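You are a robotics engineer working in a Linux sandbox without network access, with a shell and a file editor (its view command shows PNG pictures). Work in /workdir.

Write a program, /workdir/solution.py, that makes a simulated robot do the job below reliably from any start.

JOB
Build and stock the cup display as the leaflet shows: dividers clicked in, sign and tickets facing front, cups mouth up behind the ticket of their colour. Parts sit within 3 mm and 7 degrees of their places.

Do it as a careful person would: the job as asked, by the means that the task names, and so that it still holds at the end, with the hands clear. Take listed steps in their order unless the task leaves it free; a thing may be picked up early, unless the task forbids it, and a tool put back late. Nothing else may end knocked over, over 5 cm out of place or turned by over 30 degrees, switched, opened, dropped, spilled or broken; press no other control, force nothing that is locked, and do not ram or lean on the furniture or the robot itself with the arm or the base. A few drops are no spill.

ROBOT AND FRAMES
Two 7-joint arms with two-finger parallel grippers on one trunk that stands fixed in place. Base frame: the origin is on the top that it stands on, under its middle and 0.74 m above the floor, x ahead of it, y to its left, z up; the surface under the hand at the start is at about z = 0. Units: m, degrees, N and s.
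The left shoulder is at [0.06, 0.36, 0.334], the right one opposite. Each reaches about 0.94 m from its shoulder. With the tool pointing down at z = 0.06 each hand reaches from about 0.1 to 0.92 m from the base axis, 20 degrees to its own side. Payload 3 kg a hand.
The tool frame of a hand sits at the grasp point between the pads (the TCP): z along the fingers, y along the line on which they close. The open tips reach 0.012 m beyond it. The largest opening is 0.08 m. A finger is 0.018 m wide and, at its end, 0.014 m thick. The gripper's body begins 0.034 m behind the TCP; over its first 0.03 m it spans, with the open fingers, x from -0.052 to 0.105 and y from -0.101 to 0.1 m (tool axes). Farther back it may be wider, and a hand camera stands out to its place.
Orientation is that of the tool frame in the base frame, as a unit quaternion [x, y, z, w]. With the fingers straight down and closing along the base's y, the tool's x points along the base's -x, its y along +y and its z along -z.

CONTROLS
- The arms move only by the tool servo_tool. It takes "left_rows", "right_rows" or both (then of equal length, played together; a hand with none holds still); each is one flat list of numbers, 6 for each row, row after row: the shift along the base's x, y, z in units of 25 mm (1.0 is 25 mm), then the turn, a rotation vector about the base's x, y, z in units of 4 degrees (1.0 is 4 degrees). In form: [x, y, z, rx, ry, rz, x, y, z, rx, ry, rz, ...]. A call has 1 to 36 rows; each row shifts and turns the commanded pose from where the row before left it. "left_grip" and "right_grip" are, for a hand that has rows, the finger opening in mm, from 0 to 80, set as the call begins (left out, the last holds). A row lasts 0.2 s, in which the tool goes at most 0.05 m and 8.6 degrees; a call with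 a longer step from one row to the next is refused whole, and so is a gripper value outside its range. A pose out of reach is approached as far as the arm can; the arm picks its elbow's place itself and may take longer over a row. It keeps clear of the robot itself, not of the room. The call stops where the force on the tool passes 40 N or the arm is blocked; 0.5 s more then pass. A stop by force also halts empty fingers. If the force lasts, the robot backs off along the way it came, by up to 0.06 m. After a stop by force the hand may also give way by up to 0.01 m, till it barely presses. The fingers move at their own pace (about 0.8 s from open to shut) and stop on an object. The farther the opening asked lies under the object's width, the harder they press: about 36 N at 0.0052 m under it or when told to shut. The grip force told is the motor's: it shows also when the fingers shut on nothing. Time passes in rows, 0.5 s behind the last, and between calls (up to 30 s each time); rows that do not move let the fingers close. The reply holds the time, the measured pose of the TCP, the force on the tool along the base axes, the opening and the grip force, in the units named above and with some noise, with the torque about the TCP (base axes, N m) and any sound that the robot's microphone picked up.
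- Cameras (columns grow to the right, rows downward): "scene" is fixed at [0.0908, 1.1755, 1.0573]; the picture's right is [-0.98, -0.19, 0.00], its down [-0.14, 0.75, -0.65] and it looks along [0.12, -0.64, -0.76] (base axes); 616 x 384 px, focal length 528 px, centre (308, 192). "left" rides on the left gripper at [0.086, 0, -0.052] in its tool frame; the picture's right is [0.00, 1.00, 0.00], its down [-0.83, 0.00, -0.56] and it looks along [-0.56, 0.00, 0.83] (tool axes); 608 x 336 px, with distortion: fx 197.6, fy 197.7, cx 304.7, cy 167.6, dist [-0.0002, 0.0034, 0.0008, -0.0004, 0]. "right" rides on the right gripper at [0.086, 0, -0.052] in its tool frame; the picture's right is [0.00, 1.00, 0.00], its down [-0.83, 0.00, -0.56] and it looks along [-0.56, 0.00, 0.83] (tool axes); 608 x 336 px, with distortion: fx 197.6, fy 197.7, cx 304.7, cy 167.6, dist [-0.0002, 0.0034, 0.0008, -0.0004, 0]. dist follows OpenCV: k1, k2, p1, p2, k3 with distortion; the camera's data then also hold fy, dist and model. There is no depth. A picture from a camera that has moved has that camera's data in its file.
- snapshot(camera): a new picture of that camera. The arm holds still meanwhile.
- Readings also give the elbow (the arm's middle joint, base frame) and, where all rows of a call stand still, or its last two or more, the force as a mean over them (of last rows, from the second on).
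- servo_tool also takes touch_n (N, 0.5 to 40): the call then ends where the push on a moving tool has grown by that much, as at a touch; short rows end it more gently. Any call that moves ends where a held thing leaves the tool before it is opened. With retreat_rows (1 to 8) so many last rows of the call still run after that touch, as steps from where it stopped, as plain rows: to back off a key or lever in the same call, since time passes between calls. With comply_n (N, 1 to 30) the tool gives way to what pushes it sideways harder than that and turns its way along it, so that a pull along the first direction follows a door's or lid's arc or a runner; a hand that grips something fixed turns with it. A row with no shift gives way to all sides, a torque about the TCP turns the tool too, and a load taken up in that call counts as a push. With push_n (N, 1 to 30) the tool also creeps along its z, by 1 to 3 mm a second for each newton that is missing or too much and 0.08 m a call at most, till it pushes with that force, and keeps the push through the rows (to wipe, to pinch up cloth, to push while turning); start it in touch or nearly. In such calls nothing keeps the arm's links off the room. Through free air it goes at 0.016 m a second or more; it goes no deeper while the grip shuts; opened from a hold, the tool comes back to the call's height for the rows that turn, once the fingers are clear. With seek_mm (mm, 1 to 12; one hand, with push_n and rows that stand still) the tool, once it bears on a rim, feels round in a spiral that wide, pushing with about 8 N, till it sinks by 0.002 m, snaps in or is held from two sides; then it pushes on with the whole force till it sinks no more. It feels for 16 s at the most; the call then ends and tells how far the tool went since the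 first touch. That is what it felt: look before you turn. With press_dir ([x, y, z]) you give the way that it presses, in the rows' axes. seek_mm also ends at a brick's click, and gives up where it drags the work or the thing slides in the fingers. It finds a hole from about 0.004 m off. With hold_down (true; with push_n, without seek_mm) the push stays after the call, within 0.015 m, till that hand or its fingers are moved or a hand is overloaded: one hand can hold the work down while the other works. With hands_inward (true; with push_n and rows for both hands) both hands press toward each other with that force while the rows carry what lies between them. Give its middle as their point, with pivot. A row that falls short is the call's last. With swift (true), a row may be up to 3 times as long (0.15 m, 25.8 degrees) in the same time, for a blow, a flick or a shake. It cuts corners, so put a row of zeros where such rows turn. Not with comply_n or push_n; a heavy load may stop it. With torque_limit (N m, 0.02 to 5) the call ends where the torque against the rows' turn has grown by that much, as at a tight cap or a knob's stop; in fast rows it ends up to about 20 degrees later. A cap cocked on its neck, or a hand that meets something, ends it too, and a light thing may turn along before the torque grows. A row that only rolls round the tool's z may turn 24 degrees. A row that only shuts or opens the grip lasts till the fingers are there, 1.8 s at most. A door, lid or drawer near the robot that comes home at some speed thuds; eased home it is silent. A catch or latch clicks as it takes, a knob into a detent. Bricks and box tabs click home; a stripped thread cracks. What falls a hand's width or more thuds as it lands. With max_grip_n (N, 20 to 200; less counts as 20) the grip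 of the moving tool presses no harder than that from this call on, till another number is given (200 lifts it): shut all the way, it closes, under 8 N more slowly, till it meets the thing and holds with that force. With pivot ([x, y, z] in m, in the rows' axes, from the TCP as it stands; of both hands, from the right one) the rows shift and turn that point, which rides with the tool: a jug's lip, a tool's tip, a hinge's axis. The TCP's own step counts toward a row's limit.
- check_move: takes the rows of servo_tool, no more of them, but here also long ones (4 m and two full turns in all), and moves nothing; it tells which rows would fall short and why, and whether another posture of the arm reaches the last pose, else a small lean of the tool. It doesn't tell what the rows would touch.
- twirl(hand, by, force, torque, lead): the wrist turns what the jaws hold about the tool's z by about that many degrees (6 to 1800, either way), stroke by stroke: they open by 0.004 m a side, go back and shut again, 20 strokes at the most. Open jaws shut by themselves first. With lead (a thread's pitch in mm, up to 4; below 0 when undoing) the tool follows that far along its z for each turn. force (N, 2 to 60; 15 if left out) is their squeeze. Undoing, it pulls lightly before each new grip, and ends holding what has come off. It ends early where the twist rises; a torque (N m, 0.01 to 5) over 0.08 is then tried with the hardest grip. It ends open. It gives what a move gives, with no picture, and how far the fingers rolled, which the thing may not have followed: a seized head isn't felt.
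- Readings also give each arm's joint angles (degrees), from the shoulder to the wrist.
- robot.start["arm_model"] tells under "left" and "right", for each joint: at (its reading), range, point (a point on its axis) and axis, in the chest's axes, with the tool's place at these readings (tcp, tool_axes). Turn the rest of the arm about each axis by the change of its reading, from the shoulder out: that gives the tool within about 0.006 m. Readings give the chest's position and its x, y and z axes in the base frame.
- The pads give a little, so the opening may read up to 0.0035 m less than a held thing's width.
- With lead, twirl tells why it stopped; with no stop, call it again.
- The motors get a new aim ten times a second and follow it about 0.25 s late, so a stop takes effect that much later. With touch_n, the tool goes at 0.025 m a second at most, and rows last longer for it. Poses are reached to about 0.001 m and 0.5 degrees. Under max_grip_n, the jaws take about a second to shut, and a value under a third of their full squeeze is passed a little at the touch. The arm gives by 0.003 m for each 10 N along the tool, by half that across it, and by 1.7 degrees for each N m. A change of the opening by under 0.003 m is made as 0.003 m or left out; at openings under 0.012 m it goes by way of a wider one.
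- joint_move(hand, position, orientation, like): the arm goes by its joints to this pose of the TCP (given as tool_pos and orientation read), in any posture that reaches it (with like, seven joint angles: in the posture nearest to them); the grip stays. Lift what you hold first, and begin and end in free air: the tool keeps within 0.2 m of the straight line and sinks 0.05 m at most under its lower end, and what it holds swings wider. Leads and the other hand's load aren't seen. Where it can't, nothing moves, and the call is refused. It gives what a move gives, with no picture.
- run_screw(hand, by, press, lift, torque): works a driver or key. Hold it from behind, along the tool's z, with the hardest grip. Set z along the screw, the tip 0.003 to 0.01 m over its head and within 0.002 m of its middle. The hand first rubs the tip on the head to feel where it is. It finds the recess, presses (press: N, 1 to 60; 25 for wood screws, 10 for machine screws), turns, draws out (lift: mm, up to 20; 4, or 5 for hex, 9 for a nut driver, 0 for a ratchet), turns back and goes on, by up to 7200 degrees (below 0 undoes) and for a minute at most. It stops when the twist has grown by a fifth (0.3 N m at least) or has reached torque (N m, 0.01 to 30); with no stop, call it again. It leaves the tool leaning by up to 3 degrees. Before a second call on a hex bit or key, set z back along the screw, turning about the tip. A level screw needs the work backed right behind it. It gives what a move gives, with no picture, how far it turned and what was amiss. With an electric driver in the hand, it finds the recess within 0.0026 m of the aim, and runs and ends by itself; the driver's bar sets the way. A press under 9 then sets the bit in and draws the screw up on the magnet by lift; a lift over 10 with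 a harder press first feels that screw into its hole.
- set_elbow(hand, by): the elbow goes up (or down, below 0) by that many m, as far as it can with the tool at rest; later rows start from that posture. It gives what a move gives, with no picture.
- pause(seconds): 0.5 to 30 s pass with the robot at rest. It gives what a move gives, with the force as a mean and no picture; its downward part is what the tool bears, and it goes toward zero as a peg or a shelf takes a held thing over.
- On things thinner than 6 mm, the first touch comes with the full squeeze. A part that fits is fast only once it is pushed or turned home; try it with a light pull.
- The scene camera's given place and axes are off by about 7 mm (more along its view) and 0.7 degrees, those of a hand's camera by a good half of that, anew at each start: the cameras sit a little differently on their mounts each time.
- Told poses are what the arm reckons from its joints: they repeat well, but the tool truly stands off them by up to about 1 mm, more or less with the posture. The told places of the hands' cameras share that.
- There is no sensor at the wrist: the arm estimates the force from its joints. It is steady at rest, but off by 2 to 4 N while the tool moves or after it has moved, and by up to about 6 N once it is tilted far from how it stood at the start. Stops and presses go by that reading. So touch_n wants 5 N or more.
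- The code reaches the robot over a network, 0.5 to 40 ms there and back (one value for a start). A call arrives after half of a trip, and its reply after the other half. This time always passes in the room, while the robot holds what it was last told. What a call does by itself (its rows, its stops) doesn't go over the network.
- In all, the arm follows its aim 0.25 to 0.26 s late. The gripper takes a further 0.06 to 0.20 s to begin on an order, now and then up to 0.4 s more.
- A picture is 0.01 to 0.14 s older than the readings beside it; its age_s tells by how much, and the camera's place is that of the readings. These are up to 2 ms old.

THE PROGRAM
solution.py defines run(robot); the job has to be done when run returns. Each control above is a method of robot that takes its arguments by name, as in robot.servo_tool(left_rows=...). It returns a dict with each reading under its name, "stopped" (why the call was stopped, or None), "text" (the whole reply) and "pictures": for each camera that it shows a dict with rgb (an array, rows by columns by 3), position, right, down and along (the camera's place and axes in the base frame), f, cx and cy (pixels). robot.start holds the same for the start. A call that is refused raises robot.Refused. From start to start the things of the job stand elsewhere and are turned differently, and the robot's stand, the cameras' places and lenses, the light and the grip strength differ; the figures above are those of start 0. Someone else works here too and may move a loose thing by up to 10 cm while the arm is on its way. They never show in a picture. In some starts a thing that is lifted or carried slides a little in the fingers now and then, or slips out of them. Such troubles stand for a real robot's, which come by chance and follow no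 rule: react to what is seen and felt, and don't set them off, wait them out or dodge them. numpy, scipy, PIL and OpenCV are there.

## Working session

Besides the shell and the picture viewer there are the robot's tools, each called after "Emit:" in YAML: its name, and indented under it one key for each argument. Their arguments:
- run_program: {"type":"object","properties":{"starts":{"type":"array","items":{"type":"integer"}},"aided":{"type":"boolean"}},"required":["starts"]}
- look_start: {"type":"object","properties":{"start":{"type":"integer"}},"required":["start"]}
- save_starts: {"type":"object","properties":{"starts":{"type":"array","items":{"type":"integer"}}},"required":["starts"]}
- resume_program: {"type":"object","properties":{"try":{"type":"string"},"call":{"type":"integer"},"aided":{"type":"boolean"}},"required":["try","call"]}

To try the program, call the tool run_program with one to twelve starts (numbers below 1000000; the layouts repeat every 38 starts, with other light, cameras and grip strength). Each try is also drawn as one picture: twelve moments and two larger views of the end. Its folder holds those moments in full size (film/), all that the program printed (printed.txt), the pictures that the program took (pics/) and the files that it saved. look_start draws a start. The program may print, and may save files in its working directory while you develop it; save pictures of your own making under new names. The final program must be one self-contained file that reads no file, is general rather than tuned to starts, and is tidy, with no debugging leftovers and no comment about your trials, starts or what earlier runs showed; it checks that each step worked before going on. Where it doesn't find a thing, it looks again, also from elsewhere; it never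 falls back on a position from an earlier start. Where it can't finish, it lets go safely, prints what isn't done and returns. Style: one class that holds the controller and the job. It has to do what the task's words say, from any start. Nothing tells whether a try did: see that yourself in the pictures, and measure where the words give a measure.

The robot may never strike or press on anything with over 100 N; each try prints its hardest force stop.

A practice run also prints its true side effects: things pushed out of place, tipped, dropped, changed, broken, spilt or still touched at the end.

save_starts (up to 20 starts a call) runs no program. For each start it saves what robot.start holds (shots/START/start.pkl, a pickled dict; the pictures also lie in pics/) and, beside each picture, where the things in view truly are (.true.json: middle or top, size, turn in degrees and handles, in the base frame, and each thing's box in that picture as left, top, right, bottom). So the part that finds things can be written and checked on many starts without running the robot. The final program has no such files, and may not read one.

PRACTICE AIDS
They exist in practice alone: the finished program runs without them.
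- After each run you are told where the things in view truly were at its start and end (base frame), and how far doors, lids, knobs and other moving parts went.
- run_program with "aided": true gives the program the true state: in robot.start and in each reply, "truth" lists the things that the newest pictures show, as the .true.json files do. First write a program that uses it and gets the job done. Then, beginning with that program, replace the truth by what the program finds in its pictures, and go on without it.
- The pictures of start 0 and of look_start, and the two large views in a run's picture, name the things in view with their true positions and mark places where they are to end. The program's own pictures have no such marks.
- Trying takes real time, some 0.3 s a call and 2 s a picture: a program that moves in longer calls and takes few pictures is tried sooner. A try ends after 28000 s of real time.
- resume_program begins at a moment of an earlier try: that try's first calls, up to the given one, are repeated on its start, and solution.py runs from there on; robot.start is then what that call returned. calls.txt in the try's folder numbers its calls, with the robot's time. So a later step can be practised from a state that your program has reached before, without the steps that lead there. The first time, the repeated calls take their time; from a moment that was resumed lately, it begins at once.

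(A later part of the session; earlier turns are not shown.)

Emit:
run_program:
  starts: [40,43,45,47,48,51,53,54,55,57,58,63]
  aided: true

```text
start 40: the program ran to its end; ended at 1011 s after 663 calls; force stops 0; side effects: none; picture: runs/036_start40/film.png
truly, at the start (base frame, m): front stop middle [0.179, 0.136, 0.03], turned -96.0 degrees; red price ticket middle [0.124, 0.073, 0.023], turned -96.0 degrees; small red cup middle [0.336, 0.057, 0.03], turned -87.0 degrees; small red cup middle [0.562, 0.087, 0.03], turned -109.0 degrees; front stop middle [0.172, 0.068, 0.03], turned -96.0 degrees; yellow price ticket middle [0.117, 0.006, 0.023], turned -96.0 degrees; small yellow cup middle [0.33, -0.044, 0.03], turned -94.0 degrees; small yellow cup middle [0.453, 0.155, 0.03], turned -87.0 degrees; front stop middle [0.165, 0.001, 0.03], turned -96.0 degrees; green price ticket middle [0.132, 0.141, 0.023], turned -96.0 degrees; small green cup middle [0.318, 0.145, 0.03], turned -37.0 degrees; small green cup middle [0.46, 0.019, 0.03], turned -76.0 degrees; header sign middle [0.434, 0.598, 0.08], turned -97.0 degrees; lane divider middle [0.192, 0.504, 0.023], turned -72.0 degrees; lane divider middle [0.307, 0.571, 0.023], turned -87.0 degrees; lane divider middle [0.302, 0.617, 0.023], turned -98.0 degrees
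truly, at the end (base frame, m): front stop middle [0.226, 0.26, 0.031], turned -90.0 degrees; red price ticket middle [0.204, 0.4, 0.024], turned -90.0 degrees; small red cup middle [0.267, 0.4, 0.036], turned 153.0 degrees; small red cup middle [0.337, 0.4, 0.036], turned -17.0 degrees; front stop middle [0.226, 0.33, 0.031], turned -90.0 degrees; yellow price ticket middle [0.204, 0.33, 0.024], turned -90.0 degrees; small yellow cup middle [0.337, 0.331, 0.036], turned 146.0 degrees; small yellow cup middle [0.267, 0.33, 0.036], turned 153.0 degrees; front stop middle [0.226, 0.4, 0.031], turned -90.0 degrees; green price ticket middle [0.204, 0.26, 0.024], turned -90.0 degrees; small green cup middle [0.267, 0.26, 0.036], turned -159.0 degrees; small green cup middle [0.337, 0.26, 0.036], turned 164.0 degrees; header sign middle [0.381, 0.33, 0.081], turned -90.0 degrees; lane divider middle [0.302, 0.435, 0.029], turned -90.0 degrees; lane divider middle [0.302, 0.365, 0.029], turned -90.0 degrees; lane divider middle [0.302, 0.295, 0.029], turned -90.0 degrees

start 43: the program ran to its end; ended at 1412 s after 1094 calls; force stops 0; side effects: none; picture: runs/036_start43/film.png
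truly, at the start (base frame, m): front stop middle [0.194, -0.091, 0.03], turned -94.0 degrees; red price ticket middle [0.142, -0.156, 0.023], turned -94.0 degrees; small red cup middle [0.35, -0.14, 0.03], turned -90.0 degrees; small red cup middle [0.441, -0.258, 0.03], turned -81.0 degrees; front stop middle [0.19, -0.159, 0.03], turned -94.0 degrees; yellow price ticket middle [0.138, -0.224, 0.023], turned -94.0 degrees; small yellow cup middle [0.345, -0.269, 0.03], turned -48.0 degrees; small yellow cup middle [0.457, -0.015, 0.03], turned 94.0 degrees; front stop middle [0.186, -0.226, 0.03], turned -94.0 degrees; green price ticket middle [0.146, -0.088, 0.023], turned -94.0 degrees; small green cup middle [0.35, -0.052, 0.03], turned -40.0 degrees; small green cup middle [0.524, -0.126, 0.03], turned -95.0 degrees; header sign middle [0.406, 0.435, 0.08], turned -91.0 degrees; lane divider middle [0.291, 0.3, 0.023], turned -79.0 degrees; lane divider middle [0.271, 0.359, 0.023], turned -98.0 degrees; lane divider middle [0.253, 0.406, 0.023], turned -82.0 degrees
truly, at the end (base frame, m): front stop middle [0.226, 0.13, 0.031], turned -90.0 degrees; red price ticket middle [0.204, 0.2, 0.024], turned -90.0 degrees; small red cup middle [0.267, 0.2, 0.036], turned 150.0 degrees; small red cup middle [0.336, 0.2, 0.036], turned 148.0 degrees; front stop middle [0.226, 0.2, 0.031], turned -90.0 degrees; yellow price ticket middle [0.204, 0.129, 0.024], turned -90.0 degrees; small yellow cup middle [0.337, 0.13, 0.036], turned -167.0 degrees; small yellow cup middle [0.266, 0.13, 0.036], turned -27.0 degrees; front stop middle [0.227, 0.06, 0.031], turned -90.0 degrees; green price ticket middle [0.205, 0.054, 0.031], turned -90.0 degrees; small green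 cup middle [0.337, 0.061, 0.036], turned -160.0 degrees; small green cup middle [0.267, 0.06, 0.036], turned 131.0 degrees; header sign middle [0.381, 0.13, 0.081], turned -90.0 degrees; lane divider middle [0.303, 0.025, 0.029], turned -90.0 degrees; lane divider middle [0.302, 0.095, 0.029], turned -90.0 degrees; lane divider middle [0.302, 0.235, 0.029], turned -90.0 degrees

start 45: the program ran to its end; ended at 882 s after 610 calls; force stops 0; side effects: none; picture: runs/036_start45/film.png
truly, at the start (base frame, m): front stop middle [0.248, -0.174, 0.03], turned -102.0 degrees; red price ticket middle [0.187, -0.23, 0.023], turned -102.0 degrees; small red cup middle [0.325, -0.231, 0.03], turned -77.0 degrees; small red cup middle [0.544, -0.242, 0.03], turned -82.0 degrees; front stop middle [0.234, -0.24, 0.03], turned -102.0 degrees; yellow price ticket middle [0.172, -0.297, 0.023], turned -102.0 degrees; small yellow cup middle [0.434, -0.336, 0.03], turned -41.0 degrees; small yellow cup middle [0.478, -0.124, 0.03], turned 60.0 degrees; front stop middle [0.219, -0.307, 0.03], turned -102.0 degrees; green price ticket middle [0.201, -0.164, 0.023], turned -102.0 degrees; small green cup middle [0.36, -0.136, 0.03], turned 93.0 degrees; small green cup middle [0.44, -0.242, 0.03], turned -88.0 degrees; header sign middle [0.466, 0.223, 0.08], turned -98.0 degrees; lane divider middle [0.221, 0.195, 0.023], turned -78.0 degrees; lane divider middle [0.306, 0.262, 0.023], turned -95.0 degrees; lane divider middle [0.246, 0.316, 0.023], turned -86.0 degrees
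truly, at the end (base frame, m): front stop middle [0.226, 0.03, 0.031], turned -90.0 degrees; red price ticket middle [0.204, 0.1, 0.024], turned -90.0 degrees; small red cup middle [0.266, 0.099, 0.036], turned 163.0 degrees; small red cup middle [0.336, 0.099, 0.036], turned 157.0 degrees; front stop middle [0.226, 0.1, 0.031], turned -90.0 degrees; yellow price ticket middle [0.204, 0.03, 0.024], turned -90.0 degrees; small yellow cup middle [0.266, 0.029, 0.036], turned -161.0 degrees; small yellow cup middle [0.337, 0.029, 0.036], turned -60.0 degrees; front stop middle [0.226, -0.04, 0.031], turned -90.0 degrees; green price ticket middle [0.204, -0.04, 0.024], turned -90.0 degrees; small green cup middle [0.337, -0.041, 0.036], turned -28.0 degrees; small green cup middle [0.266, -0.04, 0.036], turned 151.0 degrees; header sign middle [0.381, 0.03, 0.081], turned -90.0 degrees; lane divider middle [0.302, -0.075, 0.029], turned -90.0 degrees; lane divider middle [0.302, -0.005, 0.029], turned -90.0 degrees; lane divider middle [0.302, 0.065, 0.029], turned -90.0 degrees

start 47: the program ran to its end; ended at 978 s after 662 calls; force stops 0; side effects: none; picture: runs/036_start47/film.png
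truly, at the start (base frame, m): front stop middle [0.175, -0.052, 0.03], turned -59.0 degrees; red price ticket middle [0.169, -0.135, 0.023], turned -59.0 degrees; small red cup middle [0.365, -0.141, 0.03], turned -87.0 degrees; small red cup middle [0.544, -0.173, 0.03], turned -143.0 degrees; front stop middle [0.21, -0.11, 0.03], turned -59.0 degrees; yellow price ticket middle [0.204, -0.193, 0.023], turned -59.0 degrees; small yellow cup middle [0.341, -0.231, 0.03], turned -71.0 degrees; small yellow cup middle [0.464, -0.044, 0.03], turned -105.0 degrees; front stop middle [0.245, -0.169, 0.03], turned -59.0 degrees; green price ticket middle [0.134, -0.077, 0.023], turned -59.0 degrees; small green cup middle [0.35, -0.052, 0.03], turned -40.0 degrees; small green cup middle [0.446, -0.146, 0.03], turned -86.0 degrees; header sign middle [0.435, 0.44, 0.08], turned -105.0 degrees; lane divider middle [0.271, 0.294, 0.023], turned -82.0 degrees; lane divider middle [0.26, 0.352, 0.023], turned -99.0 degrees; lane divider middle [0.275, 0.41, 0.023], turned -93.0 degrees
truly, at the end (base frame, m): front stop middle [0.226, 0.13, 0.031], turned -90.0 degrees; red price ticket middle [0.204, 0.2, 0.024], turned -90.0 degrees; small red cup middle [0.266, 0.2, 0.036], turned 154.0 degrees; small red cup middle [0.336, 0.2, 0.036], turned 98.0 degrees; front stop middle [0.226, 0.199, 0.031], turned -90.0 degrees; yellow price ticket middle [0.204, 0.13, 0.024], turned -90.0 degrees; small yellow cup middle [0.266, 0.13, 0.036], turned -72.0 degrees; small yellow cup middle [0.337, 0.13, 0.036], turned 135.0 degrees; front stop middle [0.226, 0.059, 0.031], turned -90.0 degrees; green price ticket middle [0.204, 0.06, 0.024], turned -90.0 degrees; small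 green cup middle [0.336, 0.061, 0.036], turned -161.0 degrees; small green cup middle [0.267, 0.06, 0.036], turned 153.0 degrees; header sign middle [0.381, 0.13, 0.081], turned -90.0 degrees; lane divider middle [0.302, 0.025, 0.029], turned -90.0 degrees; lane divider middle [0.302, 0.095, 0.029], turned -90.0 degrees; lane divider middle [0.302, 0.165, 0.029], turned -90.0 degrees

start 48: the program ran to its end; ended at 1081 s after 700 calls; force stops 0; side effects: none; picture: runs/036_start48/film.png
truly, at the start (base frame, m): front stop middle [0.232, 0.237, 0.03], turned -88.0 degrees; red price ticket middle [0.186, 0.167, 0.023], turned -88.0 degrees; small red cup middle [0.353, 0.159, 0.03], turned -93.0 degrees; small red cup middle [0.439, 0.055, 0.03], turned -98.0 degrees; front stop middle [0.234, 0.169, 0.03], turned -88.0 degrees; yellow price ticket middle [0.189, 0.099, 0.023], turned -88.0 degrees; small yellow cup middle [0.348, 0.059, 0.03], turned -86.0 degrees; small yellow cup middle [0.509, 0.355, 0.03], turned -91.0 degrees; front stop middle [0.237, 0.101, 0.03], turned -88.0 degrees; green price ticket middle [0.184, 0.235, 0.023], turned -88.0 degrees; small green cup middle [0.35, 0.248, 0.03], turned -40.0 degrees; small green cup middle [0.475, 0.255, 0.03], turned -74.0 degrees; header sign middle [0.487, 0.619, 0.08], turned -95.0 degrees; lane divider middle [0.297, 0.593, 0.023], turned -87.0 degrees; lane divider middle [0.355, 0.646, 0.023], turned -88.0 degrees; lane divider middle [0.15, 0.766, 0.023], turned -121.0 degrees
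truly, at the end (base frame, m): front stop middle [0.227, 0.359, 0.031], turned -90.0 degrees; red price ticket middle [0.187, 0.167, 0.023], turned -88.0 degrees; small red cup middle [0.337, 0.5, 0.036], turned -62.0 degrees; small red cup middle [0.267, 0.498, 0.036], turned -29.0 degrees; front stop middle [0.226, 0.5, 0.031], turned -90.0 degrees; yellow price ticket middle [0.189, 0.099, 0.023], turned -88.0 degrees; small yellow cup middle [0.336, 0.428, 0.036], turned -53.0 degrees; small yellow cup middle [0.268, 0.431, 0.036], turned -36.0 degrees; front stop middle [0.226, 0.43, 0.031], turned -90.0 degrees; green price ticket middle [0.301, 0.25, 0.018], turned -89.0 degrees; small green cup middle [0.337, 0.36, 0.036], turned -162.0 degrees; small green cup middle [0.267, 0.36, 0.036], turned 165.0 degrees; header sign middle [0.382, 0.43, 0.081], turned -90.0 degrees; lane divider middle [0.303, 0.325, 0.029], turned -90.0 degrees; lane divider middle [0.302, 0.465, 0.029], turned -90.0 degrees; lane divider middle [0.302, 0.535, 0.029], turned -90.0 degrees

start 51: the program ran to its end; ended at 917 s after 640 calls; force stops 0; side effects: none; picture: runs/036_start51/film.png
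truly, at the start (base frame, m): small red cup middle [0.35, -0.24, 0.03], turned -90.0 degrees; small red cup middle [0.552, -0.319, 0.03], turned -126.0 degrees; small yellow cup middle [0.424, -0.339, 0.03], turned -47.0 degrees; small yellow cup middle [0.444, -0.153, 0.03], turned -90.0 degrees; green price ticket middle [0.198, -0.171, 0.023], turned -83.0 degrees; small green cup middle [0.35, -0.152, 0.03], turned -40.0 degrees; small green cup middle [0.546, -0.198, 0.03], turned -51.0 degrees; header sign middle [0.455, 0.213, 0.08], turned -90.0 degrees; lane divider middle [0.17, 0.221, 0.023], turned -88.0 degrees; lane divider middle [0.34, 0.21, 0.023], turned -122.0 degrees; lane divider middle [0.232, 0.306, 0.023], turned -76.0 degrees; lane divider middle [0.269, 0.395, 0.023], turned -116.0 degrees; cup display leaflet middle [0.615, 0.124, 0.133], turned -93.0 degrees; lantern post middle [0.441, -0.478, 0.079], turned 90.0 degrees; lantern post middle [0.389, -0.478, 0.079], turned 90.0 degrees; lantern post middle [0.441, -0.53, 0.079], turned 90.0 degrees
truly, at the end (base frame, m): front stop middle [0.226, 0.03, 0.031], turned -90.0 degrees; red price ticket middle [0.204, 0.101, 0.024], turned -90.0 degrees; small red cup middle [0.336, 0.1, 0.036], turned 149.0 degrees; small red cup middle [0.268, 0.101, 0.036], turned 113.0 degrees; front stop middle [0.226, 0.1, 0.031], turned -90.0 degrees; yellow price ticket middle [0.204, 0.03, 0.024], turned -90.0 degrees; small yellow cup middle [0.267, 0.03, 0.036], turned -167.0 degrees; small yellow cup middle [0.337, 0.029, 0.036], turned 149.0 degrees; front stop middle [0.226, -0.039, 0.031], turned -90.0 degrees; green price ticket middle [0.204, -0.04, 0.024], turned -90.0 degrees;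 small green cup middle [0.337, -0.04, 0.036], turned -161.0 degrees; small green cup middle [0.266, -0.04, 0.036], turned -171.0 degrees; header sign middle [0.381, 0.03, 0.081], turned -90.0 degrees; lane divider middle [0.302, 0.065, 0.029], turned -90.0 degrees; lane divider middle [0.302, -0.075, 0.029], turned -90.0 degrees; lane divider middle [0.303, 0.135, 0.029], turned -90.0 degrees

start 53: the program ran to its end; ended at 1125 s after 759 calls; force stops 0; side effects: none; picture: runs/036_start53/film.png
truly, at the start (base frame, m): front stop middle [0.199, 0.222, 0.03], turned -123.0 degrees; red price ticket middle [0.122, 0.191, 0.023], turned -123.0 degrees; small red cup middle [0.35, 0.16, 0.03], turned -90.0 degrees; small red cup middle [0.554, 0.132, 0.03], turned -140.0 degrees; front stop middle [0.162, 0.165, 0.03], turned -123.0 degrees; yellow price ticket middle [0.085, 0.134, 0.023], turned -123.0 degrees; small yellow cup middle [0.417, 0.056, 0.03], turned -93.0 degrees; small yellow cup middle [0.479, 0.285, 0.03], turned -71.0 degrees; front stop middle [0.126, 0.108, 0.03], turned -123.0 degrees; green price ticket middle [0.159, 0.248, 0.023], turned -123.0 degrees; small green cup middle [0.328, 0.238, 0.03], turned 85.0 degrees; small green cup middle [0.438, 0.188, 0.03], turned -55.0 degrees; header sign middle [0.481, 0.538, 0.08], turned -71.0 degrees; lane divider middle [0.274, 0.603, 0.023], turned -105.0 degrees; lane divider middle [0.326, 0.665, 0.023], turned -96.0 degrees; lane divider middle [0.262, 0.705, 0.023], turned -92.0 degrees
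truly, at the end (base frame, m): front stop middle [0.227, 0.359, 0.031], turned -90.0 degrees; red price ticket middle [0.204, 0.5, 0.024], turned -90.0 degrees; small red cup middle [0.336, 0.501, 0.036], turned -60.0 degrees; small red cup middle [0.266, 0.501, 0.036], turned 11.0 degrees; front stop middle [0.227, 0.43, 0.031], turned -90.0 degrees; yellow price ticket middle [0.205, 0.429, 0.024], turned -90.0 degrees; small yellow cup middle [0.337, 0.43, 0.036], turned 59.0 degrees; small yellow cup middle [0.267, 0.433, 0.036], turned -12.0 degrees; front stop middle [0.226, 0.5, 0.031], turned -90.0 degrees; green price ticket middle [0.205, 0.359, 0.024], turned -90.0 degrees; small green cup middle [0.266, 0.362, 0.036], turned -38.0 degrees; small green cup middle [0.337, 0.361, 0.036], turned -175.0 degrees; header sign middle [0.382, 0.431, 0.081], turned -90.0 degrees; lane divider middle [0.302, 0.465, 0.029], turned -89.0 degrees; lane divider middle [0.302, 0.535, 0.029], turned -90.0 degrees; lane divider middle [0.303, 0.325, 0.029], turned -90.0 degrees

start 54: the program ran to its end; ended at 994 s after 688 calls; force stops 0; side effects: none; picture: runs/036_start54/film.png
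truly, at the start (base frame, m): front stop middle [0.155, 0.107, 0.03], turned -58.0 degrees; red price ticket middle [0.15, 0.024, 0.023], turned -58.0 degrees; small red cup middle [0.35, 0.06, 0.03], turned -90.0 degrees; small red cup middle [0.527, 0.022, 0.03], turned -85.0 degrees; front stop middle [0.191, 0.05, 0.03], turned -58.0 degrees; yellow price ticket middle [0.187, -0.033, 0.023], turned -58.0 degrees; small yellow cup middle [0.46, 0.168, 0.03], turned 77.0 degrees; front stop middle [0.227, -0.008, 0.03], turned -58.0 degrees; green price ticket middle [0.114, 0.082, 0.023], turned -58.0 degrees; small green cup middle [0.35, 0.148, 0.03], turned -40.0 degrees; small green cup middle [0.436, 0.033, 0.03], turned -66.0 degrees; header sign middle [0.422, 0.639, 0.08], turned -109.0 degrees; lane divider middle [0.266, 0.492, 0.023], turned -99.0 degrees; lane divider middle [0.248, 0.562, 0.023], turned -94.0 degrees; lane divider middle [0.24, 0.608, 0.023], turned -84.0 degrees; lane divider middle [0.218, 0.675, 0.023], turned -108.0 degrees
truly, at the end (base frame, m): front stop middle [0.226, 0.329, 0.031], turned -90.0 degrees; red price ticket middle [0.204, 0.4, 0.024], turned -90.0 degrees; small red cup middle [0.339, 0.401, 0.036], turned 145.0 degrees; small red cup middle [0.267, 0.399, 0.036], turned 150.0 degrees; front stop middle [0.226, 0.26, 0.031], turned -90.0 degrees; yellow price ticket middle [0.204, 0.33, 0.024], turned -90.0 degrees; small yellow cup middle [0.267, 0.33, 0.036], turned -28.0 degrees; small yellow cup middle [0.337, 0.33, 0.036], turned -42.0 degrees; front stop middle [0.226, 0.4, 0.031], turned -90.0 degrees; green price ticket middle [0.204, 0.259, 0.024], turned -90.0 degrees; small green cup middle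 [0.267, 0.261, 0.036], turned -161.0 degrees; small green cup middle [0.337, 0.261, 0.036], turned 173.0 degrees; header sign middle [0.381, 0.33, 0.081], turned -90.0 degrees; lane divider middle [0.302, 0.365, 0.029], turned -90.0 degrees; lane divider middle [0.302, 0.435, 0.029], turned -90.0 degrees; lane divider middle [0.302, 0.225, 0.029], turned -90.0 degrees

start 55: the program ran to its end; ended at 1084 s after 722 calls; force stops 0; side effects: none; picture: runs/036_start55/film.png
truly, at the start (base frame, m): front stop middle [0.131, -0.062, 0.03], turned -76.0 degrees; red price ticket middle [0.101, -0.14, 0.023], turned -76.0 degrees; small red cup middle [0.251, -0.05, 0.03], turned -77.0 degrees; small red cup middle [0.439, -0.236, 0.03], turned -94.0 degrees; front stop middle [0.148, -0.128, 0.03], turned -76.0 degrees; yellow price ticket middle [0.118, -0.206, 0.023], turned -76.0 degrees; small yellow cup middle [0.275, -0.218, 0.03], turned -55.0 degrees; small yellow cup middle [0.449, -0.011, 0.03], turned -96.0 degrees; front stop middle [0.164, -0.194, 0.03], turned -76.0 degrees; green price ticket middle [0.084, -0.074, 0.023], turned -76.0 degrees; small green cup middle [0.35, -0.052, 0.03], turned -40.0 degrees; small green cup middle [0.447, -0.111, 0.03], turned -69.0 degrees; header sign middle [0.431, 0.399, 0.08], turned -71.0 degrees; lane divider middle [0.245, 0.296, 0.023], turned -88.0 degrees; lane divider middle [0.251, 0.353, 0.023], turned -74.0 degrees; lane divider middle [0.266, 0.408, 0.023], turned -96.0 degrees
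truly, at the end (base frame, m): front stop middle [0.225, 0.129, 0.031], turned -90.0 degrees; red price ticket middle [0.203, 0.2, 0.024], turned -90.0 degrees; small red cup middle [0.336, 0.2, 0.036], turned 164.0 degrees; small red cup middle [0.268, 0.201, 0.036], turned 145.0 degrees; front stop middle [0.225, 0.199, 0.031], turned -90.0 degrees; yellow price ticket middle [0.203, 0.13, 0.024], turned -90.0 degrees; small yellow cup middle [0.266, 0.13, 0.036], turned -113.0 degrees; small yellow cup middle [0.336, 0.13, 0.036], turned 146.0 degrees; front stop middle [0.225, 0.059, 0.031], turned -90.0 degrees; green price ticket middle [0.204, 0.059, 0.024], turned -90.0 degrees; small green cup middle [0.336, 0.061, 0.036], turned -160.0 degrees; small green cup middle [0.266, 0.061, 0.036], turned 170.0 degrees; header sign middle [0.381, 0.129, 0.081], turned -90.0 degrees; lane divider middle [0.302, 0.024, 0.029], turned -90.0 degrees; lane divider middle [0.301, 0.094, 0.029], turned -90.0 degrees; lane divider middle [0.301, 0.164, 0.029], turned -90.0 degrees

start 57: the program ran to its end; ended at 1713 s after 1285 calls; force stops 0; side effects: none; picture: runs/036_start57/film.png
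truly, at the start (base frame, m): front stop middle [0.248, -0.078, 0.03], turned -118.0 degrees; red price ticket middle [0.174, -0.116, 0.023], turned -118.0 degrees; small red cup middle [0.356, -0.142, 0.03], turned -94.0 degrees; front stop middle [0.216, -0.138, 0.03], turned -118.0 degrees; yellow price ticket middle [0.142, -0.176, 0.023], turned -118.0 degrees; small yellow cup middle [0.354, -0.232, 0.03], turned -74.0 degrees; small yellow cup middle [0.448, 0.009, 0.03], turned -95.0 degrees; front stop middle [0.185, -0.198, 0.03], turned -118.0 degrees; green price ticket middle [0.206, -0.056, 0.023], turned -118.0 degrees; small green cup middle [0.35, -0.052, 0.03], turned -40.0 degrees; small green cup middle [0.448, -0.112, 0.03], turned -84.0 degrees; header sign middle [0.442, 0.426, 0.08], turned -81.0 degrees; lane divider middle [0.221, 0.325, 0.004], turned 87.0 degrees; lane divider middle [0.268, 0.372, 0.023], turned -91.0 degrees; lane divider middle [0.256, 0.416, 0.023], turned -96.0 degrees; lane divider middle [0.213, 0.483, 0.023], turned -99.0 degrees
truly, at the end (base frame, m): front stop middle [0.226, 0.199, 0.031], turned -90.0 degrees; red price ticket middle [0.174, -0.116, 0.023], turned -118.0 degrees; small red cup middle [0.337, 0.201, 0.036], turned 145.0 degrees; small red cup middle [0.267, 0.2, 0.036], turned -135.0 degrees; front stop middle [0.226, 0.129, 0.031], turned -90.0 degrees; yellow price ticket middle [0.142, -0.176, 0.023], turned -118.0 degrees; small yellow cup middle [0.337, 0.129, 0.036], turned 165.0 degrees; small yellow cup middle [0.266, 0.132, 0.036], turned 144.0 degrees; front stop middle [0.226, 0.059, 0.031], turned -90.0 degrees; green price ticket middle [0.204, 0.059, 0.024], turned -90.0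 degrees; small green cup middle [0.266, 0.059, 0.036], turned -162.0 degrees; small green cup middle [0.336, 0.059, 0.036], turned 155.0 degrees; header sign middle [0.381, 0.13, 0.081], turned -90.0 degrees; lane divider middle [0.221, 0.327, 0.004], turned 90.0 degrees; lane divider middle [0.303, 0.025, 0.029], turned -90.0 degrees; lane divider middle [0.302, 0.095, 0.029], turned -90.0 degrees

start 58: the program ran to its end; ended at 1130 s after 742 calls; force stops 0; side effects: none; picture: runs/036_start58/film.png
truly, at the start (base frame, m): front stop middle [0.249, 0.074, 0.03], turned -125.0 degrees; red price ticket middle [0.171, 0.046, 0.023], turned -125.0 degrees; small red cup middle [0.356, 0.058, 0.03], turned -88.0 degrees; small red cup middle [0.537, 0.019, 0.03], turned -103.0 degrees; front stop middle [0.21, 0.019, 0.03], turned -125.0 degrees; yellow price ticket middle [0.132, -0.009, 0.023], turned -125.0 degrees; small yellow cup middle [0.354, -0.04, 0.03], turned -81.0 degrees; small yellow cup middle [0.449, 0.17, 0.03], turned -85.0 degrees; front stop middle [0.171, -0.037, 0.03], turned -125.0 degrees; green price ticket middle [0.21, 0.102, 0.023], turned -125.0 degrees; small green cup middle [0.35, 0.148, 0.03], turned -40.0 degrees; small green cup middle [0.56, 0.127, 0.03], turned -56.0 degrees; header sign middle [0.448, 0.555, 0.08], turned -93.0 degrees; lane divider middle [0.218, 0.5, 0.023], turned -80.0 degrees; lane divider middle [0.241, 0.555, 0.023], turned -99.0 degrees; lane divider middle [0.259, 0.619, 0.023], turned -90.0 degrees
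truly, at the end (base frame, m): front stop middle [0.226, 0.329, 0.031], turned -90.0 degrees; red price ticket middle [0.204, 0.4, 0.024], turned -90.0 degrees; small red cup middle [0.267, 0.4, 0.036], turned 151.0 degrees; small red cup middle [0.337, 0.4, 0.036], turned -165.0 degrees; front stop middle [0.226, 0.259, 0.031], turned -90.0 degrees; yellow price ticket middle [0.204, 0.329, 0.024], turned -90.0 degrees; small yellow cup middle [0.267, 0.329, 0.036], turned 158.0 degrees; small yellow cup middle [0.336, 0.329, 0.036], turned 156.0 degrees; front stop middle [0.226, 0.399, 0.031], turned -90.0 degrees; green price ticket middle [0.204, 0.259, 0.024], turned -90.0 degrees; small green cup middle [0.266, 0.26, 0.036], turned -162.0 degrees; small green cup middle [0.336, 0.259, 0.036], turned -176.0 degrees; header sign middle [0.381, 0.33, 0.081], turned -90.0 degrees; lane divider middle [0.302, 0.435, 0.029], turned -90.0 degrees; lane divider middle [0.302, 0.365, 0.029], turned -90.0 degrees; lane divider middle [0.302, 0.295, 0.029], turned -90.0 degrees

start 63: the program ran to its end; ended at 189 s after 203 calls; force stops 0; side effects: none; picture: runs/036_start63/film.png
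truly, at the start (base frame, m): front stop middle [0.203, 0.227, 0.03], turned -94.0 degrees; red price ticket middle [0.149, 0.163, 0.023], turned -94.0 degrees; small red cup middle [0.334, 0.16, 0.03], turned -84.0 degrees; small red cup middle [0.45, 0.055, 0.03], turned -113.0 degrees; front stop middle [0.197, 0.159, 0.03], turned -94.0 degrees; yellow price ticket middle [0.144, 0.095, 0.023], turned -94.0 degrees; small yellow cup middle [0.346, 0.082, 0.03], turned -86.0 degrees; small yellow cup middle [0.483, 0.275, 0.03], turned -98.0 degrees; front stop middle [0.192, 0.092, 0.03], turned -94.0 degrees; green price ticket middle [0.155, 0.231, 0.023], turned -94.0 degrees; small green cup middle [0.35, 0.248, 0.03], turned -40.0 degrees; small green cup middle [0.477, 0.181, 0.03], turned -71.0 degrees; header sign middle [0.414, 0.741, 0.08], turned -87.0 degrees; lane divider middle [0.219, 0.616, 0.023], turned -82.0 degrees; lane divider middle [0.3, 0.661, 0.023], turned -90.0 degrees; lane divider middle [0.253, 0.696, 0.023], turned -88.0 degrees
truly, at the end (base frame, m): front stop middle [0.203, 0.227, 0.03], turned -94.0 degrees; red price ticket middle [0.149, 0.163, 0.023], turned -94.0 degrees; small red cup middle [0.334, 0.16, 0.03], turned -84.0 degrees; small red cup middle [0.45, 0.055, 0.03], turned -113.0 degrees; front stop middle [0.197, 0.159, 0.03], turned -94.0 degrees; yellow price ticket middle [0.144, 0.095, 0.023], turned -94.0 degrees; small yellow cup middle [0.346, 0.082, 0.03], turned -86.0 degrees; small yellow cup middle [0.483, 0.275, 0.03], turned -98.0 degrees; front stop middle [0.192, 0.092, 0.03], turned -94.0 degrees; green price ticket middle [0.155, 0.231, 0.023], turned -94.0 degrees; small green cup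 middle [0.35, 0.248, 0.03], turned -40.0 degrees; small green cup middle [0.477, 0.181, 0.03], turned -71.0 degrees; header sign middle [0.414, 0.741, 0.08], turned -87.0 degrees; lane divider middle [0.219, 0.616, 0.023], turned -82.0 degrees; lane divider middle [0.3, 0.661, 0.023], turned -90.0 degrees; lane divider middle [0.253, 0.696, 0.023], turned -88.0 degrees
```

```bash
cd /workdir; for s in 40 43 45 47 48 51 53 54 55 57 58 63; do echo "== $s"; grep -h 'SURVEY\|SAY\|SLID\|BAD\|CRASH\|REVIEW\|truth\|^end' runs/036_start$s/log.txt | sed 's/np.float64//g; s/array//g' | cut -c1-190 | head -24; done
```

```text
== 40
SURVEY tray [301.8 330.4] 0.04 missing [] maxerr 1.3 unmatched 1 fixtures 170 lying 0 80s 162r
SAY Setback: the ticket jams in its slot.
REVIEW [] open 0 seen 15
REVIEW [] open 0 seen 16
SAY The display is built and stocked.
end 1010.7 1285 placed 17
== 43
SURVEY tray [301.9 130.4] 0.13 missing [] maxerr 1.1 unmatched 1 fixtures 93 lying 0 79s 145r
SAY Setback: the ticket met something above its slot.
    truth ticket green [204.  60.  30.] (-90.0, 15) off 157.9 now 157.9
SAY Setback: the left hand missed a ticket.
    truth ticket green [204.  60.  30.] (-90.0, 15) off 157.9 now 224.6
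    SLID -2.1
SAY Setback: no way to bring a ticket to its place.
    truth ticket green [205.  54.  31.] (-90.0, 17) off 76.5 now 76.5
SAY Setback: no way to bring a ticket to its place.
    truth ticket green [205.  54.  31.] (-90.0, 17) off 76.5 now 76.5
SAY Setback: no way to bring a ticket to its place.
    truth ticket green [205.  54.  31.] (-90.0, 17) off 76.5 now 76.5
SAY Setback: no way to bring a ticket to its place.
    truth ticket green [205.  54.  31.] (-90.0, 17) off 76.5 now 76.5
SAY Setback: no way to bring a ticket to its place.
    truth ticket green [205.  54.  31.] (-90.0, 17) off 76.5 now 76.5
SAY Setback: no way to bring a ticket to its place.
  placed cup [-3.5,-3.3,0.0] y0 t0 fit [-3.8 -3.3  0. ] share 0.78 False BAD
REVIEW [] open 0 seen 14
REVIEW [('s', '[-0.6,1.9,0.0] y-0 t1')] open 0 seen 15
SAY Not done: green ticket.
end 1411.7 1736 placed 16
== 45
SURVEY tray [302.4  29.9] 0.00 missing [] maxerr 0.9 unmatched 1 fixtures 86 lying 0 77s 160r
REVIEW [] open 0 seen 15
REVIEW [('s', '[0.1,2.4,0.0] y-0 t1')] open 0 seen 16
SAY The display is built and stocked.
end 882.4 1139 placed 17
== 47
SURVEY tray [301.8 129.9] 0.07 missing [] maxerr 0.9 unmatched 1 fixtures 104 lying 0 79s 162r
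SAY Setback: the ticket jams in its slot.
REVIEW [] open 0 seen 15
REVIEW [] open 0 seen 16
SAY The display is built and stocked.
end 977.9 1259 placed 17
== 48
SURVEY tray [302.3 429.3] 0.05 missing [] maxerr 2.1 unmatched 0 fixtures 232 lying 0 64s 111r
SAY Setback: the ticket jams in its slot.
SAY Setback: a ticket is no longer where it was.
SAY Setback: a ticket is no longer where it was.
SAY Setback: a ticket is no longer where it was.
SAY Setback: a ticket is no longer where it was.
SAY Setback: a ticket is no longer where it was.
  placed cup [-3.1,0.8,0.0] y0 t0 fit [-3.1  0.2  0. ] share 0.98 False BAD
REVIEW [] open 0 seen 12
REVIEW [] open 0 seen 13
SAY Not done: red ticket, yellow ticket, green ticket.
end 1080.9 1382 placed 14
== 51
SURVEY tray [302.3  30.6] 0.15 missing [] maxerr 2.1 unmatched 0 fixtures 85 lying 0 78s 135r
SAY Setback: the left hand missed a cup.
    truth cup red [ 333. -324.   30.] (-92.0, 0) off 86.5 now 0.8
REVIEW [] open 0 seen 15
REVIEW [('s', '[-0.8,2.3,0.0] y-0 t1')] open 0 seen 16
SAY The display is built and stocked.
end 917.1 1193 placed 17
== 53
SURVEY tray [301.6 430.3] 0.16 missing [] maxerr 1.5 unmatched 1 fixtures 249 lying 0 67s 124r
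SAY Setback: the ticket jams in its slot.
  placed cup [2.6,1.0,0.0] y0 t0 fit [0.6 0.4 0. ] share 0.82 True BAD
REVIEW [] open 1 seen 14
SAY Setback: no way to bring a cup to its place.
SAY Setback: no way to bring a cup to its place.
SAY Setback: no way to bring a cup to its place.
SAY Setback: no way to bring a cup to its place.
SAY Setback: no way to bring a cup to its place.
SAY Setback: no way to bring a cup to its place.
REVIEW [] open 1 seen 14
REVIEW [] open 1 seen 15
SAY Not done: yellow cup.
end 1125.5 1454 placed 16
== 54
SURVEY tray [301.7 330.2] 0.10 missing [] maxerr 1.4 unmatched 0 fixtures 170 lying 0 79s 149r
    SLID -3.2
SAY Setback: the right hand missed a cup.
    truth cup red [280. 118.  30.] (-92.0, 0) off 75.7 now 1.2
REVIEW [('c', '[2.4,0.7,0.0] y0 t0')] open 0 seen 15
REVIEW [('c', '[2.4,0.7,0.0] y0 t0')] open 0 seen 16
SAY The display is built and stocked.
end 993.6 1271 placed 17
== 55
SURVEY tray [302.3 130. ] -0.00 missing [] maxerr 1.3 unmatched 1 fixtures 95 lying 0 79s 164r
SAY Setback: the ticket jams in its slot.
SAY Setback: the ticket jams in its slot.
REVIEW [] open 0 seen 15
REVIEW [('s', '[-1.0,2.3,0.0] y0 t1')] open 0 seen 16
SAY The display is built and stocked.
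end 1084.0 1405 placed 17
== 57
SURVEY tray [301.4 129.8] -0.01 missing [] maxerr 1.2 unmatched 0 fixtures 88 lying 1 83s 164r
SAY Setback: the left hand missed the divider in the other hand.
SAY Setback: the left hand missed the divider in the other hand.
SAY Setback: the left hand missed the divider in the other hand.
SAY Setback: the left hand missed the divider in the other hand.
SAY Setback: the left hand missed the divider in the other hand.
SAY Setback: the left hand missed the divider in the other hand.
SAY Setback: the left hand missed a ticket.
SAY Setback: the right hand missed a ticket.
SAY Setback: the right hand missed a ticket.
SAY Setback: the left arm was stopped on its way.
SAY Setback: the right hand missed a ticket.
SAY Setback: the left hand missed a ticket.
REVIEW [('c', '[-0.4,2.2,0.0] y0 t0')] open 1 seen 11
REVIEW [('c', '[-0.4,2.2,0.0] y0 t0')] open 0 seen 12
REVIEW [('c', '[-0.4,2.2,0.0] y0 t0')] open 0 seen 13
SAY Not done: divider, red ticket, yellow ticket.
end 1712.7 1988 placed 14
== 58
SURVEY tray [301.6 329.8] -0.01 missing [] maxerr 1.6 unmatched 1 fixtures 172 lying 0 80s 135r
SAY Setback: the ticket jams in its slot.
SAY Setback: the ticket jams in its slot.
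SAY Setback: the left hand missed a cup.
    truth cup red [516. -69.  30.] (-104.0, 0) off 90.3 now 0.2
REVIEW [] open 0 seen 15
REVIEW [] open 0 seen 16
SAY The display is built and stocked.
end 1129.8 1445 placed 17
== 63
SAY Stopping: the tray is nowhere to be seen.
SAY Not done: all.
end 188.6 276 placed 0
```

```bash
cd /workdir && for s in 40 47 48 53 55 58; do echo "== $s"; grep -v '^  !' runs/036_start$s/log.txt | sed 's/np.float64//g; s/array//g' | grep -B7 -A3 'SAY Setback: the ticket jams' | cut -c1-150 | head -34; done | head -110
```

```text
== 40
  placed ticket [-0.3,-0.1,0.0] y-0 t0 fit [0. 0. 0.] share 0.54 True 
[548s 758r] ticket yellow [117.5   6.5] r w52 lean25 at[0,0,17] op54 to [203.8 330.3] side1 c3.0
  seen ticket [-0.1,0.8,0.0] y1 t0 share 0.53
    feel False [ 5.  -0.1  0.8] []
    feel False [-2.9 -0.9  4.8] []
    along False [ 0.3 -0.9  5. ]
    feel True [ 0.7 -0.4  2.7] [(1.0, 3), (0.1, 5)]
SAY Setback: the ticket jams in its slot.
  RECOVER 584s Setback: the ticket jams in its slot.  [('r', ([203.9, 331. ,  51.3]), (51.4))]
    feel True left 3.2 [(0.1, 5)]
    missing []
== 47
  placed ticket [0.2,-0.2,0.0] y-0 t0 fit [0. 0. 0.] share 0.91 True 
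[584s 798r] ticket green [134.2 -77.8] r w52 lean30 at[0,0,17] op64 to [203.9  59.8] side-1 c2.3
  seen ticket [-0.3,-0.2,0.0] y-0 t0 share 0.84
    feel True [4.5 0.2 1.1] [(0.1, 4)]
    feel False [-2.9 -0.3  4.2] []
    along False [ 1.1 -0.3  3.8]
    feel True [ 0.8 -0.3  3.9] [(0.1, 5)]
SAY Setback: the ticket jams in its slot.
  RECOVER 619s Setback: the ticket jams in its slot.  [('r', ([204.4,  59.1,  48.9]), (51.5))]
    feel True left 4.0 [(0.2, 1)]
    missing []
== 48
[515s 730r] ticket green [184.  235.6] r w52 lean25 at[0,0,17] op54 to [204.3 359.2] side1 c2.3
  seen ticket [-0.0,1.3,0.0] y0 t0 share 0.49
    feel False [ 5.  -0.2  1.7] []
    feel True [-2.1 -0.1  1.7] [(0.2, 3)]
    feel False [-3.2  1.6  1.8] []
    along True [5.6 1.  1.6]
    feel True [5.3 1.8 1.4] [(0.0, 5)]
SAY Setback: the ticket jams in its slot.
  RECOVER 561s Setback: the ticket jams in its slot.  [('r', ([202.6, 364.7,  52.7]), (51.4))]
    feel True left 2.7 [(0.3, 6)]
    missing []
== 53
  placed ticket [-0.0,-1.4,0.0] y-0 t0 fit [0. 0. 0.] share 0.54 True 
[629s 862r] ticket red [121.7 191.4] l w52 lean10 at[0,-4,20] op64 to [203.4 500. ] side-1 c5.5
  seen ticket [-0.6,-0.5,0.0] y-0 t0 share 0.74
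    feel True [ 5.3 -0.1  0.9] [(0.2, 6)]
    feel False [-3.7 -0.1  4.6] []
    along False [ 1.3 -0.4  5. ]
    feel False [ 1.3 -0.5  5.4] []
SAY Setback: the ticket jams in its slot.
  RECOVER 669s Setback: the ticket jams in its slot.  [('l', ([207.9, 498.8,  51.1]), (51.2))]
    feel True left 4.0 [(0.2, 4)]
    missing []
== 55
  placed ticket [-0.0,0.3,0.0] y0 t0 fit [0. 0. 0.] share 0.63 True 
[515s 740r] ticket yellow [ 118.4 -205.8] l w52 lean30 at[0,0,17] op64 to [204.3 130. ] side-1 c3.2
  seen ticket [0.8,1.1,0.0] y-1 t0 share 0.80
    feel True [ 5.1 -0.3  1.3] [(0.2, 10)]
    feel False [-3.1 -0.8  4. ] []
    along False [ 0.9 -0.9  3.9]
    feel True [ 1.4 -0.6  3.9] [(0.2, 9)]
SAY Setback: the ticket jams in its slot.
  RECOVER 556s Setback: the ticket jams in its slot.  [('l', ([204.7, 128.6,  48.8]), (51.4))]
    feel True left 4.3 [(0.1, 8)]
    missing []
--
[674s 910r] ticket green [452.3 130. ] r w52 lean0 at[0,0,17] op64 to [204.3  60. ] side-1 c1.5
  seen ticket [1.3,0.9,0.0] y0 t0 share 0.69
    feel True [ 4.3 -0.   1.1] [(0.0, 6)]
    feel True [-3.4  1.1 -0.3] [(0.2, 5)]
    feel False [-4.4 -0.6  3.5] []
    along False [ 1.3 -0.6  3.8]
    feel True [1.  1.1 3.9] [(0.8, 1)]
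SAY Setback: the ticket jams in its slot.
  RECOVER 717s Setback: the ticket jams in its slot.  [('r', ([203.2,  59. ,  49. ]), (51.4))]
    feel True left 4.6 [(0.1, 5)]
    missing []
== 58
  seen ticket [-0.7,0.3,0.0] y1 t0 share 0.56
    feel True [ 5.2 -0.2  1.6] [(0.1, 6)]
    feel True [-4.   0.2  0. ] [(0.2, 5)]
    feel True [-4.   1.6  0. ] [(0.1, 6)]
    feel False [-3.3 -1.4  4.2] []
    along False [ 0.7 -1.3  4.3]
    feel True [ 0.8 -1.5  3.8] [(0.1, 6)]
SAY Setback: the ticket jams in its slot.
  RECOVER 576s Setback: the ticket jams in its slot.  [('r', ([205. , 330.8,  48.7]), (51.4))]
    feel True left 4.2 [(0.2, 3)]
    missing []
--
  placed ticket [0.1,-0.4,0.0] y0 t0 fit [0. 0. 0.] share 0.50 True 
[662s 889r] ticket red [172.4  45.6] r w52 lean20 at[0,-4,20] op64 to [203.6 399.9] side-1 c3.8
  seen ticket [-1.3,1.1,0.0] y1 t0 share 0.47
    feel False [ 4.5 -0.2  0.9] []
    feel False [-2.7 -1.   3.7] []
    along False [ 0.1 -1.6  4.6]
    feel True [-0.4  1.7  0.6] [(-0.1, 4)]
SAY Setback: the ticket jams in its slot.
  RECOVER 700s Setback: the ticket jams in its slot.  [('r', ([206.1, 400.4,  56.8]), (51.2))]
    feel True left 3.1 [(0.1, 5)]
    missing []
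```

```bash
cd /workdir && f(){ sed 's/np.float64//g; s/array//g' runs/036_start$1/log.txt; }; f 43 | grep -B6 -A22 'met something above' | cut -c1-220 | head -40; echo; f 57 | grep -A12 -m1 'w46' | cut -c1-220;  echo; f 57 | grep -A45 -m1 'ticket green' | cut -c1-200
```

```text
    along False [ 0.9 -0.   4.2]
    feel True [0.7 0.4 9.9] [(0.6, 1)]
  placed stop [-0.2,-0.9,0.0] y-0 t0 fit [0. 0. 0.] share 0.83 True 
[466s 675r] ticket green [147.2 -87.5] l w52 lean0 at[0,0,17] op54 to [204.1  60.1] side-1 c2.5
  seen ticket [-1.1,-0.9,0.0] y0 t0 share 0.65
  ! l [204.4  49.6  76.8] e [0. 0. 0.] [0. 0. 0.] F [-2 -1  0] w 35.3 stopped in row 2 (left hand): the held thing left the tool; the commanded pose is now the measured one 
SAY Setback: the ticket met something above its slot.
  RECOVER 494s Setback: the ticket met something above its slot. stopped in row 2 (left hand): the held thing left the tool; the commanded pose is now the  [('l', ([204.4,  49.6,  76.8]), (35.3))]
    truth ticket green [204.  60.  30.] (-90.0, 15) off 157.9 now 157.9
    missing []
[517s 730r] ticket green [146.2 -86.8] l w52 lean10 at[0,0,17] op54 to [204.1  60.1] side-1 c2.4
  seen ticket ? share 0.69
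SAY Setback: the left hand missed a ticket.
  RECOVER 543s Setback: the left hand missed a ticket.  [('l', ([145.4, -86.5,  99.4]), (53.9))]
    truth ticket green [204.  60.  30.] (-90.0, 15) off 157.9 now 224.6
    missing ['ticket']
[610s 823r] ticket red [ 143. -156.] r w52 lean0 at[0,0,17] op54 to [203.8 200.1] side-1 c3.2
  seen ticket [0.2,0.0,0.0] y0 t0 share 0.75
    feel True [ 4.4 -0.2  1.5] [(0.1, 5)]
    feel False [-3.2 -0.3  4.6] []
    along False [ 0.7 -0.2  4.9]
    feel False [ 0.8 -0.1  6.1] []
  placed ticket [-0.1,-0.2,0.0] y-0 t0 fit [0. 0. 0.] share 0.90 True 
[667s 900r] ticket yellow [ 138.3 -224.1] l w5 lean12 at[0,0,13] op21 to [332.1  60.4] side0 c3.5
  seen ticket [-0.6,-0.0,0.0] y0 t0 share 0.86
    feel True left 3.1 [(0.1, 6)]
  placed ticket [-0.1,-0.4,0.0] y-0 t0 fit [0. 0. 0.] share 0.87 True 
[719s 944r] ticket yellow [332.1  60.4] r w52 lean0 at[0,0,17] op64 to [203.9 130.1] side-1 c1.4
  seen ticket [0.1,-1.3,0.0] y-0 t0 share 0.87
    feel True [ 4.4  0.6 -2.1] [(0.2, 5)]

[282s 430r] divider  [219.9 325.5] r w46 lean96 at[0,-9,-1] op60 -> w4 lean0 at[-40,0,14] op20 to [301.5 234.8] side-1 c1.5
  seen divider [1.7,-0.0,0.3] y-0 t96 share 0.84
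    feel True left 3.8 [(0.0, 3)]
  ! l [336.6  31.2 363.7] e [0. 0. 0.] [0. 0. 0.] F [0 0 1] w 33.9 stopped in row 12 (left hand): the force on the tool changed by as much as was asked; the commanded pose now l 
SAY Setback: the left hand missed the divider in the other hand.
  RECOVER 330s Setback: the left hand missed the divider in the other hand.  [('r', ([377.4,  -8.7, 364.7]), (44.9))]
    feel True left 4.2 [(-0.1, 3)]
    missing []
[365s 525r] divider  [220.2 326. ] r w46 lean96 at[0,-9,-1] op60 -> w4 lean24 at[40,0,14] op20 to [301.5 234.8] side1 c1.5
  seen divider [1.1,-0.1,0.8] y0 t96 share 0.79
    feel True left 3.7 [(0.0, 5)]
  ! l [395.5  30.  406.3] e [0. 0. 0.] [0. 0. 0.] F [-2  0  1] w 34.5 stopped in row 13 (left hand): the force on the tool changed by as much as was asked; the commanded pose now l 
SAY Setback: the left hand missed the divider in the other hand.

[847s 1037r] ticket green [207.4 -55. ] l w52 lean0 at[0,0,17] op54 to [203.4  59.8] side-1 c2.5
  seen ticket [-1.1,-1.0,0.0] y-0 t0 share 0.47
    feel True [4.6 0.9 1.2] [(0.2, 7)]
    feel False [-3.1  0.   3.3] []
    along False [ 0.7 -0.4  3.9]
    feel False [0.6 0.  6.7] []
  placed ticket [-0.8,-0.6,0.0] y0 t0 fit [0. 0. 0.] share 0.61 True 
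[898s 1097r] ticket yellow [ 142.1 -174.8] l w52 lean0 at[0,0,17] op54 to [203.4 129.8] side1 c4.2
  ! l [ 141.8 -172.   101.9] e [0. 0. 0.] [0. 0. 0.] F [ 0  1 -1] w 54.5  ['left hand out of reach, approached as far as the arm can: row 1 (row 1: the arm would meet']
  seen ticket [-0.6,-0.2,0.0] y-0 t0 share 0.65
  ! l [ 141.8 -172.   101.9] e [0. 0. 0.] [0. 0. 0.] F [ 0  1 -1] w 54.5  ['left hand out of reach, approached as far as the arm can: row 1 (row 1: the arm would meet']
SAY Setback: the left hand missed a ticket.
  RECOVER 918s Setback: the left hand missed a ticket.  [('l', ([ 141.3, -171.4,  161.9]), (54.5))]
    missing []
[988s 1196r] ticket yellow [ 141.5 -175.4] r w52 lean20 at[0,0,17] op54 to [203.4 129.8] side1 c5.1
  seen ticket [1.2,0.9,0.0] y-0 t0 share 0.75
  ! r [ 140.5 -174.4  101.1] e [0. 0. 0.] [0. 0. 0.] F [0 0 0] w 53.6  ['right hand out of reach, approached as far as the arm can: row 1 (row 1: the arm would mee']
  ! r [ 140.7 -174.3  139.5] e [0. 0. 0.] [0. 0. 0.] F [-1  0 -2] w 53.6  ['right hand out of reach, approached as far as the arm can: row 2 (row 2: joint 6, 7 at its']
SAY Setback: the right hand missed a ticket.
  RECOVER 1008s Setback: the right hand missed a ticket.  [('r', ([ 140.7, -174.3,  139.5]), (53.6))]
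    missing []
[1077s 1294r] ticket yellow [ 141.7 -175.8] r w52 lean20 at[0,0,17] op54 to [203.4 129.8] side1 c5.3
  seen ticket [0.5,-0.4,0.0] y-0 t0 share 0.61
  ! r [ 142.3 -174.4   67.2] e [0. 0. 0.] [0. 0. 0.] F [0 2 1] w 53.6  ['right hand out of reach, approached as far as the arm can: row 2 (row 2: the arm would mee']
  ! r [ 142.2 -174.    81.1] e [0. 0. 0.] [0. 0. 0.] F [ 0  1 -2] w 53.6  ['right hand out of reach, approached as far as the arm can: row 5 (row 5: the arm would mee']
  ! r [ 142.2 -174.    81. ] e [0. 0. 0.] [0. 0. 0.] F [ 0  1 -2] w 53.6  ['right hand out of reach, approached as far as the arm can: row 1 (row 1: the arm would mee']
SAY Setback: the right hand missed a ticket.
  RECOVER 1097s Setback: the right hand missed a ticket.  [('r', ([ 142.2, -174. ,   81. ]), (53.6))]
  ! r [ 142.2 -173.9   81. ] e [0. 0. 0.] [0. 0. 0.] F [ 0  1 -2] w 53.6  ['right hand out of reach, approached as far as the arm can: row 1 (row 1: the arm would mee']
  ! r [ 142.2 -173.9   81. ] e [0. 0. 0.] [0. 0. 0.] F [ 0  1 -2] w 53.6  ['right hand out of reach, approached as far as the arm can: row 1 (row 1: the arm would mee']
    missing []
[1164s 1396r] ticket yellow [ 141.2 -176.1] l w52 lean20 at[0,4,20] op54 to [203.4 129.8] side-1 c6.6
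  ! l [ 142.1 -173.7  105.2] e [0. 0. 0.] [0. 0. 0.] F [0 1 2] w 53.9  ['left hand out of reach, approached as far as the arm can: row 2 (row 2: the arm would meet']
SAY Setback: the left arm was stopped on its way.
  RECOVER 1180s Setback: the left arm was stopped on its way.  [('l', ([ 142.1, -173.7,  105.2]), (53.9))]
    missing []
[1248s 1496r] ticket yellow [ 141.5 -175.4] r w52 lean15 at[0,0,17] op54 to [203.4 129.8] side1 c4.9
  seen ticket [1.1,0.4,0.0] y-0 t0 share 0.64
  ! r [ 142.4 -173.8   85.9] e [0. 0. 0.] [0. 0. 0.] F [1 0 0] w 53.6  ['right hand out of reach, approached as far as the arm can: row 1 (row 1: the arm would mee']
SAY Setback: the right hand missed a ticket.
  RECOVER 1270s Setback: the right hand missed a ticket.  [('r', ([ 142. , -174.3,  143.6]), (53.6))]
    missing []
[1341s 1582r] ticket yellow [ 141.6 -176.3] l w52 lean20 at[0,4,20] op54 to [203.4 129.8] side-1 c6.8
  seen ticket [0.2,0.5,0.0] y-0 t0 share 0.84
SAY Setback: the left hand missed a ticket.
[1368s 1599r] cup red [ 450.2 -233.8] r w3 lean8 at[-7,26,29] op15 to [266.5 199.8] side0 c0.9
```

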